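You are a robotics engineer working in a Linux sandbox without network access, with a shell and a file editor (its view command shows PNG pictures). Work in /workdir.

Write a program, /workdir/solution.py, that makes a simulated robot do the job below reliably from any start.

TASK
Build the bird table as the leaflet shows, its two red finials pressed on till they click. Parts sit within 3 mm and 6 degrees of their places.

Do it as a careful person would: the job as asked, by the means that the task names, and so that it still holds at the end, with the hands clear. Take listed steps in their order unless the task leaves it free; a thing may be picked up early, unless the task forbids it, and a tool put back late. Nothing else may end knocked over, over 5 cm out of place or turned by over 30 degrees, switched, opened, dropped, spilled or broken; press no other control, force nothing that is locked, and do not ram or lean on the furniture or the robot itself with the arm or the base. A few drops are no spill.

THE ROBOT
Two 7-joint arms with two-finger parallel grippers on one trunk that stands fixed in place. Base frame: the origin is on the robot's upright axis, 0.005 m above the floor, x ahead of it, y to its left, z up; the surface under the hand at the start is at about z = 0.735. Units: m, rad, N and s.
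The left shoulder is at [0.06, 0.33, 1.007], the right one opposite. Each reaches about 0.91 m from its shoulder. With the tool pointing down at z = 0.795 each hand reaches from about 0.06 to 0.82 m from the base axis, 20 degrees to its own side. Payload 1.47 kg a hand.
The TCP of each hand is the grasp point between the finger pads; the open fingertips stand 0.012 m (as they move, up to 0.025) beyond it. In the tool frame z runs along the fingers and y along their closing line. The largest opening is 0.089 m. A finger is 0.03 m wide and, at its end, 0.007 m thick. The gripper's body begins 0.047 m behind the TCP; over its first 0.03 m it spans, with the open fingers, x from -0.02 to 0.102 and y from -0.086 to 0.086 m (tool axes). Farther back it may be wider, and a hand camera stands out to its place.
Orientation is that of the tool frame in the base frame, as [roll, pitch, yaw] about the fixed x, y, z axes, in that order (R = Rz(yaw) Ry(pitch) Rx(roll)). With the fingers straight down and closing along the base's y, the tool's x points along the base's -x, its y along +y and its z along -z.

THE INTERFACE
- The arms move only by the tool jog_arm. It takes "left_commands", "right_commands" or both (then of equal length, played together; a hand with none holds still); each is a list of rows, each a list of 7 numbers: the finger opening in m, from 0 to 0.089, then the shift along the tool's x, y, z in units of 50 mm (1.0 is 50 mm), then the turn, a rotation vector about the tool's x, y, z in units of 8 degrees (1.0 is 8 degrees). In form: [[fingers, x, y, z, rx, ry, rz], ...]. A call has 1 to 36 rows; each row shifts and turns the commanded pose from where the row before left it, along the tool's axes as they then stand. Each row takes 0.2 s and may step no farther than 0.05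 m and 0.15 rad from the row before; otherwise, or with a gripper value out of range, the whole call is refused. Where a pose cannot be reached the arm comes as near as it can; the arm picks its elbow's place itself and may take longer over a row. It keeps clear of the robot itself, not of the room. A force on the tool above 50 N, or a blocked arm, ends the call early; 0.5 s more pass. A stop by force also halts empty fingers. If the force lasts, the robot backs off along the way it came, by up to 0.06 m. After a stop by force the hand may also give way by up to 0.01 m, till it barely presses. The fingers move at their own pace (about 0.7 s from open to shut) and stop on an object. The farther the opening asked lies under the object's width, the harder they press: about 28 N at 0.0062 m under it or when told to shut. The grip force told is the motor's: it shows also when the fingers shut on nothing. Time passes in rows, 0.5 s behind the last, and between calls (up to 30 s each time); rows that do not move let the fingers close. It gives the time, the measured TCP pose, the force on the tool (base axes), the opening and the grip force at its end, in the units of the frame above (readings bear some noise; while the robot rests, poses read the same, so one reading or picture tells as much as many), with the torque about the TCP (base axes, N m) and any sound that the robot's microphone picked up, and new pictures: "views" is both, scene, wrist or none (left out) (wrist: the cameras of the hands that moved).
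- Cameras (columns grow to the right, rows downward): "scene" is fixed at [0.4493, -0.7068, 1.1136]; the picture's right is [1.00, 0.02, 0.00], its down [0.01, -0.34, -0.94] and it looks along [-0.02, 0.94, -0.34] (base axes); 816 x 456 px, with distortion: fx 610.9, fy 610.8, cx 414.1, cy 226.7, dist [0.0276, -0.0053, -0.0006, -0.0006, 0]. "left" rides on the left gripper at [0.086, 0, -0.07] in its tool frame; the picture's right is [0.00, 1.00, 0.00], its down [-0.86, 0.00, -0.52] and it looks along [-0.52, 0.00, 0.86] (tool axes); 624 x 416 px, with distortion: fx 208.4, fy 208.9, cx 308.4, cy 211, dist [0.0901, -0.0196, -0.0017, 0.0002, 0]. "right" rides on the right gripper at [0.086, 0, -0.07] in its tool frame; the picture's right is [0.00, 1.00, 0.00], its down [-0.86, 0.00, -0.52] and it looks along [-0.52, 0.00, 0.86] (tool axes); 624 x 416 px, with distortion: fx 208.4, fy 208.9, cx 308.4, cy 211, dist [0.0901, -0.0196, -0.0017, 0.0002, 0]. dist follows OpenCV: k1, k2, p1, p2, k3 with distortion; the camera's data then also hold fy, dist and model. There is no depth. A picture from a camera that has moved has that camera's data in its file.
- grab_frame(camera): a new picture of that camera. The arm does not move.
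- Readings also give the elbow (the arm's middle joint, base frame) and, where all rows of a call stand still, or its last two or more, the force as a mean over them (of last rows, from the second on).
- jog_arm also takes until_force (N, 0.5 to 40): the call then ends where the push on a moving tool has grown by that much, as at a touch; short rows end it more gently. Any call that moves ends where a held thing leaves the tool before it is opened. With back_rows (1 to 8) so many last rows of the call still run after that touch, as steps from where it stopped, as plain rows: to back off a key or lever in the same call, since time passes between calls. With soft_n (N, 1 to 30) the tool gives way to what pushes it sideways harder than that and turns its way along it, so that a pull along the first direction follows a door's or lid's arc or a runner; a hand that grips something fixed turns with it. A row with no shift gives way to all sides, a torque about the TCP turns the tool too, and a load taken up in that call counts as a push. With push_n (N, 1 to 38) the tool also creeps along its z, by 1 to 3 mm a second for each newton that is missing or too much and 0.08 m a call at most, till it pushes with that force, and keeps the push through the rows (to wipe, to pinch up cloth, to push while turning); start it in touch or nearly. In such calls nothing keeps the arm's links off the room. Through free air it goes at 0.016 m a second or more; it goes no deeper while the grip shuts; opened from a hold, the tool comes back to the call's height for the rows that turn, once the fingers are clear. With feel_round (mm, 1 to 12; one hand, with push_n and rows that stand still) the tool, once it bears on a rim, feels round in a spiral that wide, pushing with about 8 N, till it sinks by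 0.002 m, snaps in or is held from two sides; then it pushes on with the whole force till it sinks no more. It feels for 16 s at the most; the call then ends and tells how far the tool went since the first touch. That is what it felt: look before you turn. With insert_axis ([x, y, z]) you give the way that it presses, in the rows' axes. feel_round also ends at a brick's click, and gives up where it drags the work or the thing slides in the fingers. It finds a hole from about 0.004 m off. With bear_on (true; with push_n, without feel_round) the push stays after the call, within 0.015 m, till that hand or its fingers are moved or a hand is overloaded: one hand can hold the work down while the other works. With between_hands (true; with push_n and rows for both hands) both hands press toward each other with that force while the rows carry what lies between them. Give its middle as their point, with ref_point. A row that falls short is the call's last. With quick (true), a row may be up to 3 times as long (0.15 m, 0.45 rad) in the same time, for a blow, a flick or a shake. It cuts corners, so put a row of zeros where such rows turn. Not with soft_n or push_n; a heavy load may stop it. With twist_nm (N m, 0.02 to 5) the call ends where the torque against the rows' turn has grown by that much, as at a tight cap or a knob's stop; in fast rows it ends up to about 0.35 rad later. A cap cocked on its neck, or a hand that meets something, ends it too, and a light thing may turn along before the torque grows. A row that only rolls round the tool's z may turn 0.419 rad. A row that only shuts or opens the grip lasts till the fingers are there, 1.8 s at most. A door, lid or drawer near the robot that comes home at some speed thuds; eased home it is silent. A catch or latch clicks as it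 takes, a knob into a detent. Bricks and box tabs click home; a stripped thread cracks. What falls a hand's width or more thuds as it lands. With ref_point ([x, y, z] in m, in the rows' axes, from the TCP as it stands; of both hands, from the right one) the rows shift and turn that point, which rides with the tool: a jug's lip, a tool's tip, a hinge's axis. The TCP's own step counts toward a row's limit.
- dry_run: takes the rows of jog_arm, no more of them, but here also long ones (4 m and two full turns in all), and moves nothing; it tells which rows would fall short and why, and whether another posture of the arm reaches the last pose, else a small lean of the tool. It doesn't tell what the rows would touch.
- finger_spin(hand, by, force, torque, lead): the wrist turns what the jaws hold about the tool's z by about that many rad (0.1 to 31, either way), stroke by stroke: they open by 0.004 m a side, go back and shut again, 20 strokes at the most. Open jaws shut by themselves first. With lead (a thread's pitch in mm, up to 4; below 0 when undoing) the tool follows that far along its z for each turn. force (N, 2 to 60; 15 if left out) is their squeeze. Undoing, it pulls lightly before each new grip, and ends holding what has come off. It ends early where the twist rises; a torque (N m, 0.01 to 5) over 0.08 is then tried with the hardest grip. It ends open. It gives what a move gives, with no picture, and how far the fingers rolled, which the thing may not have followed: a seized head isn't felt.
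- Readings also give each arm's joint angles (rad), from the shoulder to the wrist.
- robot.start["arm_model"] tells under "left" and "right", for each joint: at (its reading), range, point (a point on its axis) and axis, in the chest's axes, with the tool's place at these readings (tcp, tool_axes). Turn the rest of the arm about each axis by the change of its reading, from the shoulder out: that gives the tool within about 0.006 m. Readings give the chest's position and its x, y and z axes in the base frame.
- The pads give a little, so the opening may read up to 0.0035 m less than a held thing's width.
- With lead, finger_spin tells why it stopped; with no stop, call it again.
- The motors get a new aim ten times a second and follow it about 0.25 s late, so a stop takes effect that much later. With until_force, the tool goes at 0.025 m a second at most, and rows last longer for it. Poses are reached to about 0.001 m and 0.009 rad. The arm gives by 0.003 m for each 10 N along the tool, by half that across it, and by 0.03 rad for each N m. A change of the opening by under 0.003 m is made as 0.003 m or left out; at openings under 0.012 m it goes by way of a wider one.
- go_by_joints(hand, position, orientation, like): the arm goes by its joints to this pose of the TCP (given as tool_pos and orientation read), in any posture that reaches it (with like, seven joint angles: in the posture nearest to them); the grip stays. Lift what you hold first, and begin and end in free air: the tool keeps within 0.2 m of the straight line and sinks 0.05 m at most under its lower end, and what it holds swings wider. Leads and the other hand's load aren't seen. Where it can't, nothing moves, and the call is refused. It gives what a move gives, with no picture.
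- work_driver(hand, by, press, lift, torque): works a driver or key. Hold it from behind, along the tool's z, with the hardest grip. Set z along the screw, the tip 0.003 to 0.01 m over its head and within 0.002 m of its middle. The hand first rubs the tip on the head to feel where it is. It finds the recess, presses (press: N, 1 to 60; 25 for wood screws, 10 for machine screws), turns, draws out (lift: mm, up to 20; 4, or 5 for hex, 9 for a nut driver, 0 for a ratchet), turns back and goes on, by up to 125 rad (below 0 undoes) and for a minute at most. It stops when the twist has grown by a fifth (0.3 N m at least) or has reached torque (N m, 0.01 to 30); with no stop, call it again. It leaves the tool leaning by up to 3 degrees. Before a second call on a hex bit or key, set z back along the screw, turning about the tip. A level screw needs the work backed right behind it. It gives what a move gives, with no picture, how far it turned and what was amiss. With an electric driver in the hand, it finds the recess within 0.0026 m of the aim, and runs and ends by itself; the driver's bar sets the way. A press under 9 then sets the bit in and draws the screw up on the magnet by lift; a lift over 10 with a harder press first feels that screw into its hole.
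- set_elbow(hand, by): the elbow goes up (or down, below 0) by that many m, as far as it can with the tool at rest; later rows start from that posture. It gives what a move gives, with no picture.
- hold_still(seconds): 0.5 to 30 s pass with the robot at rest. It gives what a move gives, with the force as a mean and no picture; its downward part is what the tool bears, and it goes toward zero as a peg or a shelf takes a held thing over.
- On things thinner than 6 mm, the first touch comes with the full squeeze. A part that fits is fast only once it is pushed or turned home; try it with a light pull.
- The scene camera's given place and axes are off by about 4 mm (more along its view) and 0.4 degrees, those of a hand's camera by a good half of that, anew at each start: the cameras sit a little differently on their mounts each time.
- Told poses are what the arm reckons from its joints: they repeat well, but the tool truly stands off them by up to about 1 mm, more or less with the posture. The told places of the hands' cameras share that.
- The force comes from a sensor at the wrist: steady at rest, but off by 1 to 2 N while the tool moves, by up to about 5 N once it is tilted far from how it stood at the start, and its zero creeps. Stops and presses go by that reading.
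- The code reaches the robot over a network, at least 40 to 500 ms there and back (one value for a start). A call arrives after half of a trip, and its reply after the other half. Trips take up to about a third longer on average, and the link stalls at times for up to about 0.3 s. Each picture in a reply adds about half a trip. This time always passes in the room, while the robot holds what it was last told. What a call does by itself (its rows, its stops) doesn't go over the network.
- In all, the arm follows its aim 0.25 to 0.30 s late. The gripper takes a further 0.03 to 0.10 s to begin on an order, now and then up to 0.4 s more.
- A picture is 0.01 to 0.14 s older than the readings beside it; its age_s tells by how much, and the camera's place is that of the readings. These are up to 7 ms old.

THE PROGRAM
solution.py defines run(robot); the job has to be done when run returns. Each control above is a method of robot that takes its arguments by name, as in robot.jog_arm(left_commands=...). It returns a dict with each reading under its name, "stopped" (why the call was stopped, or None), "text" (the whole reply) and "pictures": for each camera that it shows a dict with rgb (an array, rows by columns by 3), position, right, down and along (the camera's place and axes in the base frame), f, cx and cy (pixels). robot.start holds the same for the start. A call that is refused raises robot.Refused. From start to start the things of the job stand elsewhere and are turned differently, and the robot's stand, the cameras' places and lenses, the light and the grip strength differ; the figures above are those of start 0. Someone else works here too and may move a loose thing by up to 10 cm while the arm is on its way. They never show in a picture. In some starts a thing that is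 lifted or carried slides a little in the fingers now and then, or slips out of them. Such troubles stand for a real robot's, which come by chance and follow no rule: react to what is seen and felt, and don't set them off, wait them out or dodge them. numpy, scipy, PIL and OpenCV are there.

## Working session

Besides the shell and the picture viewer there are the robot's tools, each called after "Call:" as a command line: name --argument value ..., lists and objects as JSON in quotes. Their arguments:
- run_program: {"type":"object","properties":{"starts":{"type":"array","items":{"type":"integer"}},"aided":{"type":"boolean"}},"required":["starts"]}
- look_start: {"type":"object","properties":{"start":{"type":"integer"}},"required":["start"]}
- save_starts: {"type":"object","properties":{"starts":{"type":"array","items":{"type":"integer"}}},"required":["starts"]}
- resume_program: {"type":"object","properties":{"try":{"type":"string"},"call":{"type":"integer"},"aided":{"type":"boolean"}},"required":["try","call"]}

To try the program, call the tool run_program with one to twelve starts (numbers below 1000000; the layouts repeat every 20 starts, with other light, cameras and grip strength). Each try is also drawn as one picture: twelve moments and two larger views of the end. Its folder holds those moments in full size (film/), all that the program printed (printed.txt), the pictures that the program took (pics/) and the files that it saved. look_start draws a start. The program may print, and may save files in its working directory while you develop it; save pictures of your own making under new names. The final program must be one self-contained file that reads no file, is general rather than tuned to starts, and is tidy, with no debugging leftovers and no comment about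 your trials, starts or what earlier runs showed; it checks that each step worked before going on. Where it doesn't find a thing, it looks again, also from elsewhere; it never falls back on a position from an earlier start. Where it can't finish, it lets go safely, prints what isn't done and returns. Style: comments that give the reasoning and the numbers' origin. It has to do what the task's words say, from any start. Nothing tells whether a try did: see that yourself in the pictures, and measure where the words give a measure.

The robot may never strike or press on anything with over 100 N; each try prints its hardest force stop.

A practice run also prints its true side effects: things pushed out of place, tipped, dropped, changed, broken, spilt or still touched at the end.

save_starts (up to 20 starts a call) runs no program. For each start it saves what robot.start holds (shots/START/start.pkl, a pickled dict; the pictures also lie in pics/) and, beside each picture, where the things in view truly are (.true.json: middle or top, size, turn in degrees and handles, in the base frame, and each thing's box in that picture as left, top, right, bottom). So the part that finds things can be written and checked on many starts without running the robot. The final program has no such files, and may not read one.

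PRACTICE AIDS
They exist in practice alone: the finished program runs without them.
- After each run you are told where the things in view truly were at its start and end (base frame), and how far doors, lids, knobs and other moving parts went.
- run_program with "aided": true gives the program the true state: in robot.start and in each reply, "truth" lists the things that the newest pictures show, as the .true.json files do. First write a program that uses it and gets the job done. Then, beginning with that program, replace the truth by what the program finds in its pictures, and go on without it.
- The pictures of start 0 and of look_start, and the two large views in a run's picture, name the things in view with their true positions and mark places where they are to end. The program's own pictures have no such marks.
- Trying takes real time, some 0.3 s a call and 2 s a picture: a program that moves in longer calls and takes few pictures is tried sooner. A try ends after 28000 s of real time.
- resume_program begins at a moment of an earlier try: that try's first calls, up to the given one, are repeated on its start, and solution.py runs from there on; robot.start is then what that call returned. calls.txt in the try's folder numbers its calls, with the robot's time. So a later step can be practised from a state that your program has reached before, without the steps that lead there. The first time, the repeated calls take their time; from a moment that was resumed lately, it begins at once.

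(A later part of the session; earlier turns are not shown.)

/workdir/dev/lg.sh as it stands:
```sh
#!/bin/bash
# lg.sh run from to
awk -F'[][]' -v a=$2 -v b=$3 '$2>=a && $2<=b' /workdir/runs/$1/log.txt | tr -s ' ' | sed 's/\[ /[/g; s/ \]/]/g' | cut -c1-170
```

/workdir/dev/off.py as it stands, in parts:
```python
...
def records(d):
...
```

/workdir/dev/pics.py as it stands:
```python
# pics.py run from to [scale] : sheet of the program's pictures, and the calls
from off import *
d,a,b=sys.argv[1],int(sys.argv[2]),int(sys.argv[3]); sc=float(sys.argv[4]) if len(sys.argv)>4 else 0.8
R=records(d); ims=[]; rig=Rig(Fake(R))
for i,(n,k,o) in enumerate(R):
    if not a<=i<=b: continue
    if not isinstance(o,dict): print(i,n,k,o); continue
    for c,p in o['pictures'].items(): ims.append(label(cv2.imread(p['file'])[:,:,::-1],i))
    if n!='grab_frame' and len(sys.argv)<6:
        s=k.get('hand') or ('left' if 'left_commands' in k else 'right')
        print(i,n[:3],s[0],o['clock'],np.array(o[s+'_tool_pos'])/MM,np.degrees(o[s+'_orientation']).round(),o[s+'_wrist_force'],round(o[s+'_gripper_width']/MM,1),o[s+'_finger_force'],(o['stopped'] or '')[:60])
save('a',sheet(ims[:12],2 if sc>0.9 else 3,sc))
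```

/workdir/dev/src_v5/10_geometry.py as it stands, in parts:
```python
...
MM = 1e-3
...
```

```bash
cd /workdir/dev; ./lg.sh 033_start126 0 200; python pics.py 033_start126 25 80 0.8 q
```

```text
[0] PLAN roof panel True 17.0 ('right', [54, 48], [128.0, 4.0, 4.0]) ('left', [48, 2], [-0.0, 1.0, 40.0])
[4] REFUSED go_by_joints it found no way there; nothing moved
[6] REFUSED go_by_joints it found no way there; nothing moved
[6] SETBACK go_by_joints was refused: it found no way there; nothing moved
[15] floor [-0.16 0.17 0.1 0.01 0.02 -0.07] 0.68 2.1
[15] PLAN roof panel True 17.0 ('right', [54, 48], [128.0, 4.0, 4.0]) ('left', [48, 2], [-0.0, 1.0, 40.0])
[21] confirm 0.83 [-0.25 -0.53 -0.02] rival 0.83 0
[24] touched [0.44 2.15 -1.99 0.16 0.01 -0.08] room 1.75 error -1.2
[26] confirm 0.74 [0.28 -0.05 1.27] rival 0.7 0
[27] gripped 2.3 [-0.83 0.31 -0.72 0.42 -0.14 0.1] [0.5 2. 1.7]
[28] STOPPED stopped in row 3 (right hand): the held thing left the tool; the commanded pose is now the measured one
[31] SETBACK the right arm fell short
[43] floor [0.27 -0.03 -0.23 -0.01 -0.01 0.06] 0.64 1.2
[43] review 0.48 3.9 roof panel [482.85 299.58 762.5] [174.36 2.41 -158.41]
[43] PLAN roof panel True 17.4 ('left', [42, 23], [22.0, 66.0, 4.0]) ('right', [23, 17], [56.0, 7.0, 39.0])
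[47] confirm 0.76 [2.63 0.74 -0.02] rival 0.87 6
[52] confirm 0.81 [2.15 0.62 -0.24] rival 0.79 7
[53] gripped 7.1 [3.03 -1.91 0.51 0.56 -1.38 -0.48] [-1.2 -0.8 3.5]
[54] prised 49 7.9 [-0.1 -0.3 -1.9]
[56] in hand 0.36 [-0.07 -0.07 0. -0.29 -0.17 -0.05] loose 0.68 [3.02 0.01 -4.19 -1.42 -5.26 -0.47] SLID
[60] in hand 0.69 [0.23 -0.6 0. 1.1 -0.65 0.55] loose 0.86 [0.83 -0.56 1.91 1.33 -1.35 0.37] 
[64] in the air (np.float64(0.674355467599369), np.float64(0.971830985915493)) [1.52 -3.59 1.74 -2.12 -0.44 2.13]
[67] in the air (np.float64(0.6815516825543246), np.float64(1.7866458007303079)) [1.44 -3.54 1.83 -2.05 -0.45 2.14]
[68] gripped 0.3 [0.59 0.15 0.62 0.31 -0.13 -0.] [1.2 1.1 -0.7]
[71] in hand 0.67 [0.16 0.59 -0. 0.21 -0.02 0.15] loose 0.67 [0.28 0.58 -0.05 0.23 -0.07 0.19] 
[78] in hand 0.74 [-0.03 -0.16 0.01 0.55 -0.11 0.18] loose 0.76 [-0.11 -0.14 0.77 0.31 -0.29 0.15] 
[78] floor [0.84 -1.11 0.07 -0. -0.01 0.04] 0.72 0.1
[80] in hand 0.73 [0.13 0.09 0.01 -0.05 -0.01 0.] loose 0.74 [0.14 0.07 0.57 -0.24 -0.22 -0.01] 
[80] floor [-0.05 0.22 0.1 0. -0.01 -0.13] 0.57 0.0
[80] mates 2 [0. 0. 0. 0. 0. 0.]
[82] down 3.0 [-0.35 -0.05 0.73] [0.6 1.4 -0.3]
[82] TAPS roof panel 1 0.7
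[89] floor [-0.45 0.07 0.13 -0.03 -0. 0.07] 0.73 0.7
[89] built [[0.0, 0.0, 0.1, 0.0, 0.0, 0.0, 0.0, 0.0, 0.0, 0.0, 0.0, 0.0, 0.0, 0.2, 0.2, 0.6, 0.7], [0.2, 0.4, 0.2, 0.0, 0.9, 1.0, 0.4, 0.1, 0.3, 0.0, 0.6, 0.0, 0.7, 0.5, 
[89] SITS roof panel [0.76 0.1 0.08 0.17 0.18 0.46 0.32 0.32 0.29 0.68 0.32 0.68 0.68] 1.3 1.1 [-0.62 -0.78 -0.32]
[100] floor [-0.6 0.76 -0.41 -0.04 0.02 -0.09] 0.73 7.5
[100] FINAL [[0.7, 0.0, 0.6, 0.0, 0.0, 0.0, 0.0, 0.0, 0.0, 0.0, 0.1, 0.0, 0.0, 0.5, 0.5, 0.7, 0.7, 0.8], [0.3, 0.0, 0.6, 0.0, 0.0, 0.0, 0.0, 0.0, 0.0, 0.0, 0.1, 0.0, 0.0,
[101] wall 333 in calls 284 cpu 49
```

View /workdir/tmp/a.png

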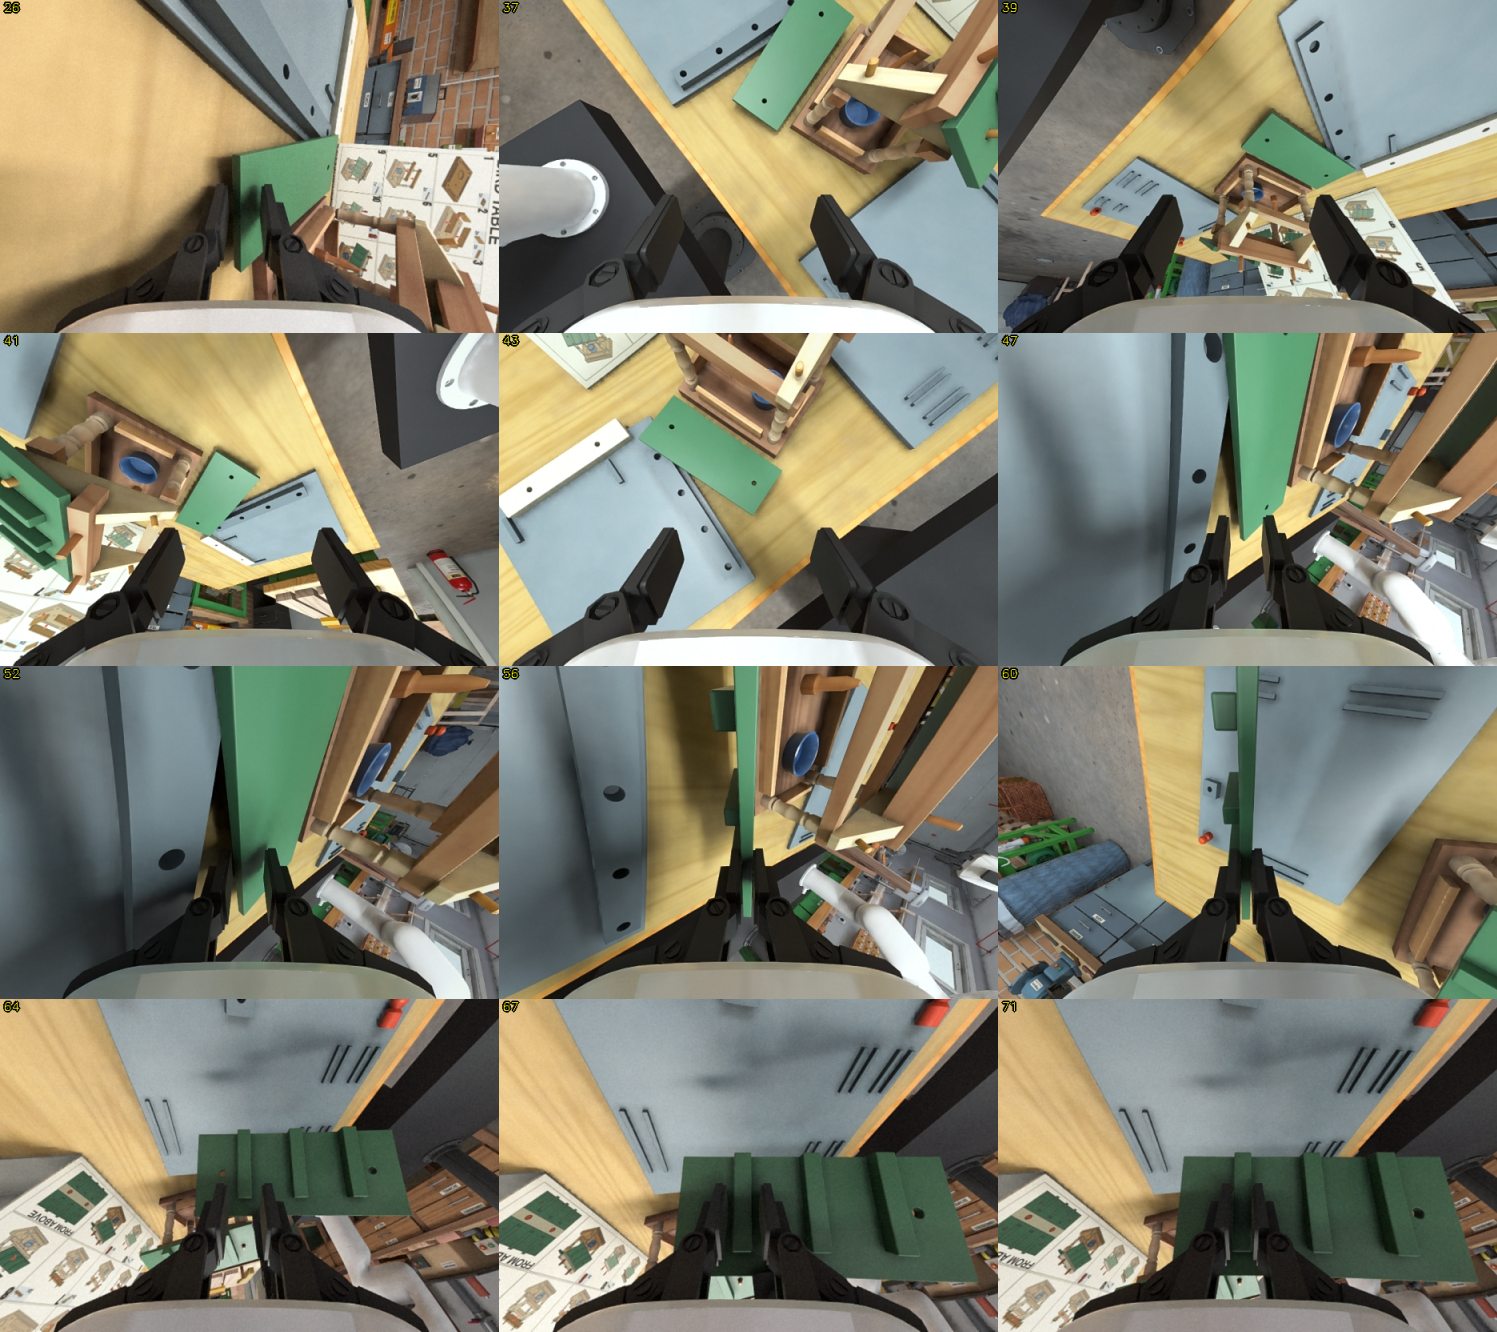

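```bash
cd /workdir/dev; python - <<'E'
from off import *
R=records('033_start126')
for i in list(range(1,8))+list(range(16,32)):
    n,k,o=R[i]
    if not isinstance(o,dict): print(i,n,{a:np.round(b,2) if a!='hand' else b for a,b in k.items()},o); continue
    if n=='grab_frame': continue
    s='right'
    print(i,n[:3],k.get('hand',''),o['clock'],np.array(o[s+'_tool_pos'])/MM,np.degrees(o[s+'_orientation']).round(),o[s+'_wrist_force'],round(o[s+'_gripper_width']/MM,1),o[s+'_finger_force'],np.array(o[s+'_joint angles']) if i<21 else '',(o['stopped'] or '')[:60])
E
```

```text
1 jog  919.8 [ 329.9 -550.4 1070. ] [180.  -0. -90.] [0.9, 0.5, -0.8] 23.5 0.1 [-0.69 -0.44  0.01  2.17 -0.    1.42  0.89] 
2 go_ left 923.9 [ 329.9 -550.4 1070. ] [180.  -0. -90.] [0.9, 0.6, -0.8] 23.5 0.0 [-0.69 -0.44  0.01  2.17 -0.    1.42  0.89] 
3 go_ right 926.2 [ 482.7 -263.9 1019.5] [-146.  -15.  -90.] [0.4, 0.9, -0.8] 23.5 0.1 [-0.23 -0.58  0.47  2.6  -0.2   0.53  1.88] 
4 go_by_joints {'hand': 'right', 'position': array([0.24, 0.03, 0.93]), 'orientation': array([-2.22,  0.27, -0.98]), 'like': array([ 0.25, -0.72,  0.92,  3.04, -0.41, -0.36,  2.87])} it found no way there; nothing moved
5 go_ right 928.0 [409.6 -80.5 984.7] [-131.   -3.  -77.] [0.2, 0.6, -0.3] 23.5 0.0 [ 0.01 -0.65  0.7   2.82 -0.31  0.09  2.38] 
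6 go_by_joints {'hand': 'right', 'position': array([0.24, 0.03, 0.93]), 'orientation': array([-2.22,  0.27, -0.98]), 'like': array([ 0.25, -0.72,  0.92,  3.04, -0.41, -0.36,  2.87])} it found no way there; nothing moved
7 go_ right 930.5 [332.9 -48.5 937.8] [180. -35. -12.] [0.7, 0.8, -0.6] 23.5 0.1 [ 0.98 -0.34  0.07  2.58 -0.77  0.85  1.76] 
16 jog  960.7 [ 426.5 -190.8  937.3] [180. -35.  78.] [0.7, 1.0, -0.5] 23.5 0.1 [ 0.15 -0.34 -0.05  2.58  0.78  0.86 -1.77] 
17 jog  962.1 [ 426.5 -191.1  973.5] [180. -35.  78.] [0.8, 1.0, -0.4] 23.5 0.1 [ 0.14 -0.4  -0.04  2.53  0.72  0.94 -1.69] 
18 go_ right 964.5 [504.2 -76.1 972.6] [152.  -3.  85.] [0.2, 0.3, -1.1] 23.5 0.0 [ 0.58 -0.1  -0.    2.29 -0.46  0.58 -0.55] 
19 go_ right 967.0 [341.  227.1 973.4] [127. -15. 124.] [0.3, 0.9, -0.6] 23.5 0.1 [ 1.    0.18  0.08  2.05 -1.66  0.25  0.59] 
20 jog  969.3 [341.8 227.1 813.2] [127. -15. 124.] [0.2, 0.9, -0.4] 23.5 0.1 [ 1.01  0.51  0.13  2.   -2.31  0.43  1.27] 
22 jog  970.8 [347.8 232.7 807.6] [127. -15. 124.] [0.6, 0.7, -0.4] 23.5 0.1  
23 jog  974.0 [373.2 258.7 781.1] [127. -15. 124.] [0.3, 1.0, -0.5] 23.5 0.1  
24 jog  976.3 [373.1 258.7 777.8] [127. -15. 124.] [0.4, 1.3, 0.3] 23.5 0.0  stopped in row 6 (right hand): the force on the tool changed
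25 jog  977.4 [372.9 258.6 778.8] [127. -15. 124.] [0.3, 0.8, -0.4] 23.5 0.1  
27 jog  979.2 [373.1 259.2 780.2] [127. -15. 124.] [0.5, 2.0, 1.7] 10.3 26.3  
28 jog  980.5 [373.2 258.5 792.7] [127. -15. 124.] [0.4, 1.1, -0.3] 0.0 21.0  stopped in row 3 (right hand): the held thing left the tool;
29 hol  982.8 [373.2 258.4 792.6] [127. -15. 124.] [0.3, 0.8, -0.5] 0.0 21.0  
30 jog  984.4 [373.2 258.4 792.6] [127. -15. 124.] [0.3, 0.9, -0.5] 24.0 0.2  
31 jog  985.8 [341.5 226.9 813.6] [127. -15. 124.] [0.4, 1.1, -0.4] 24.0 0.0  
```

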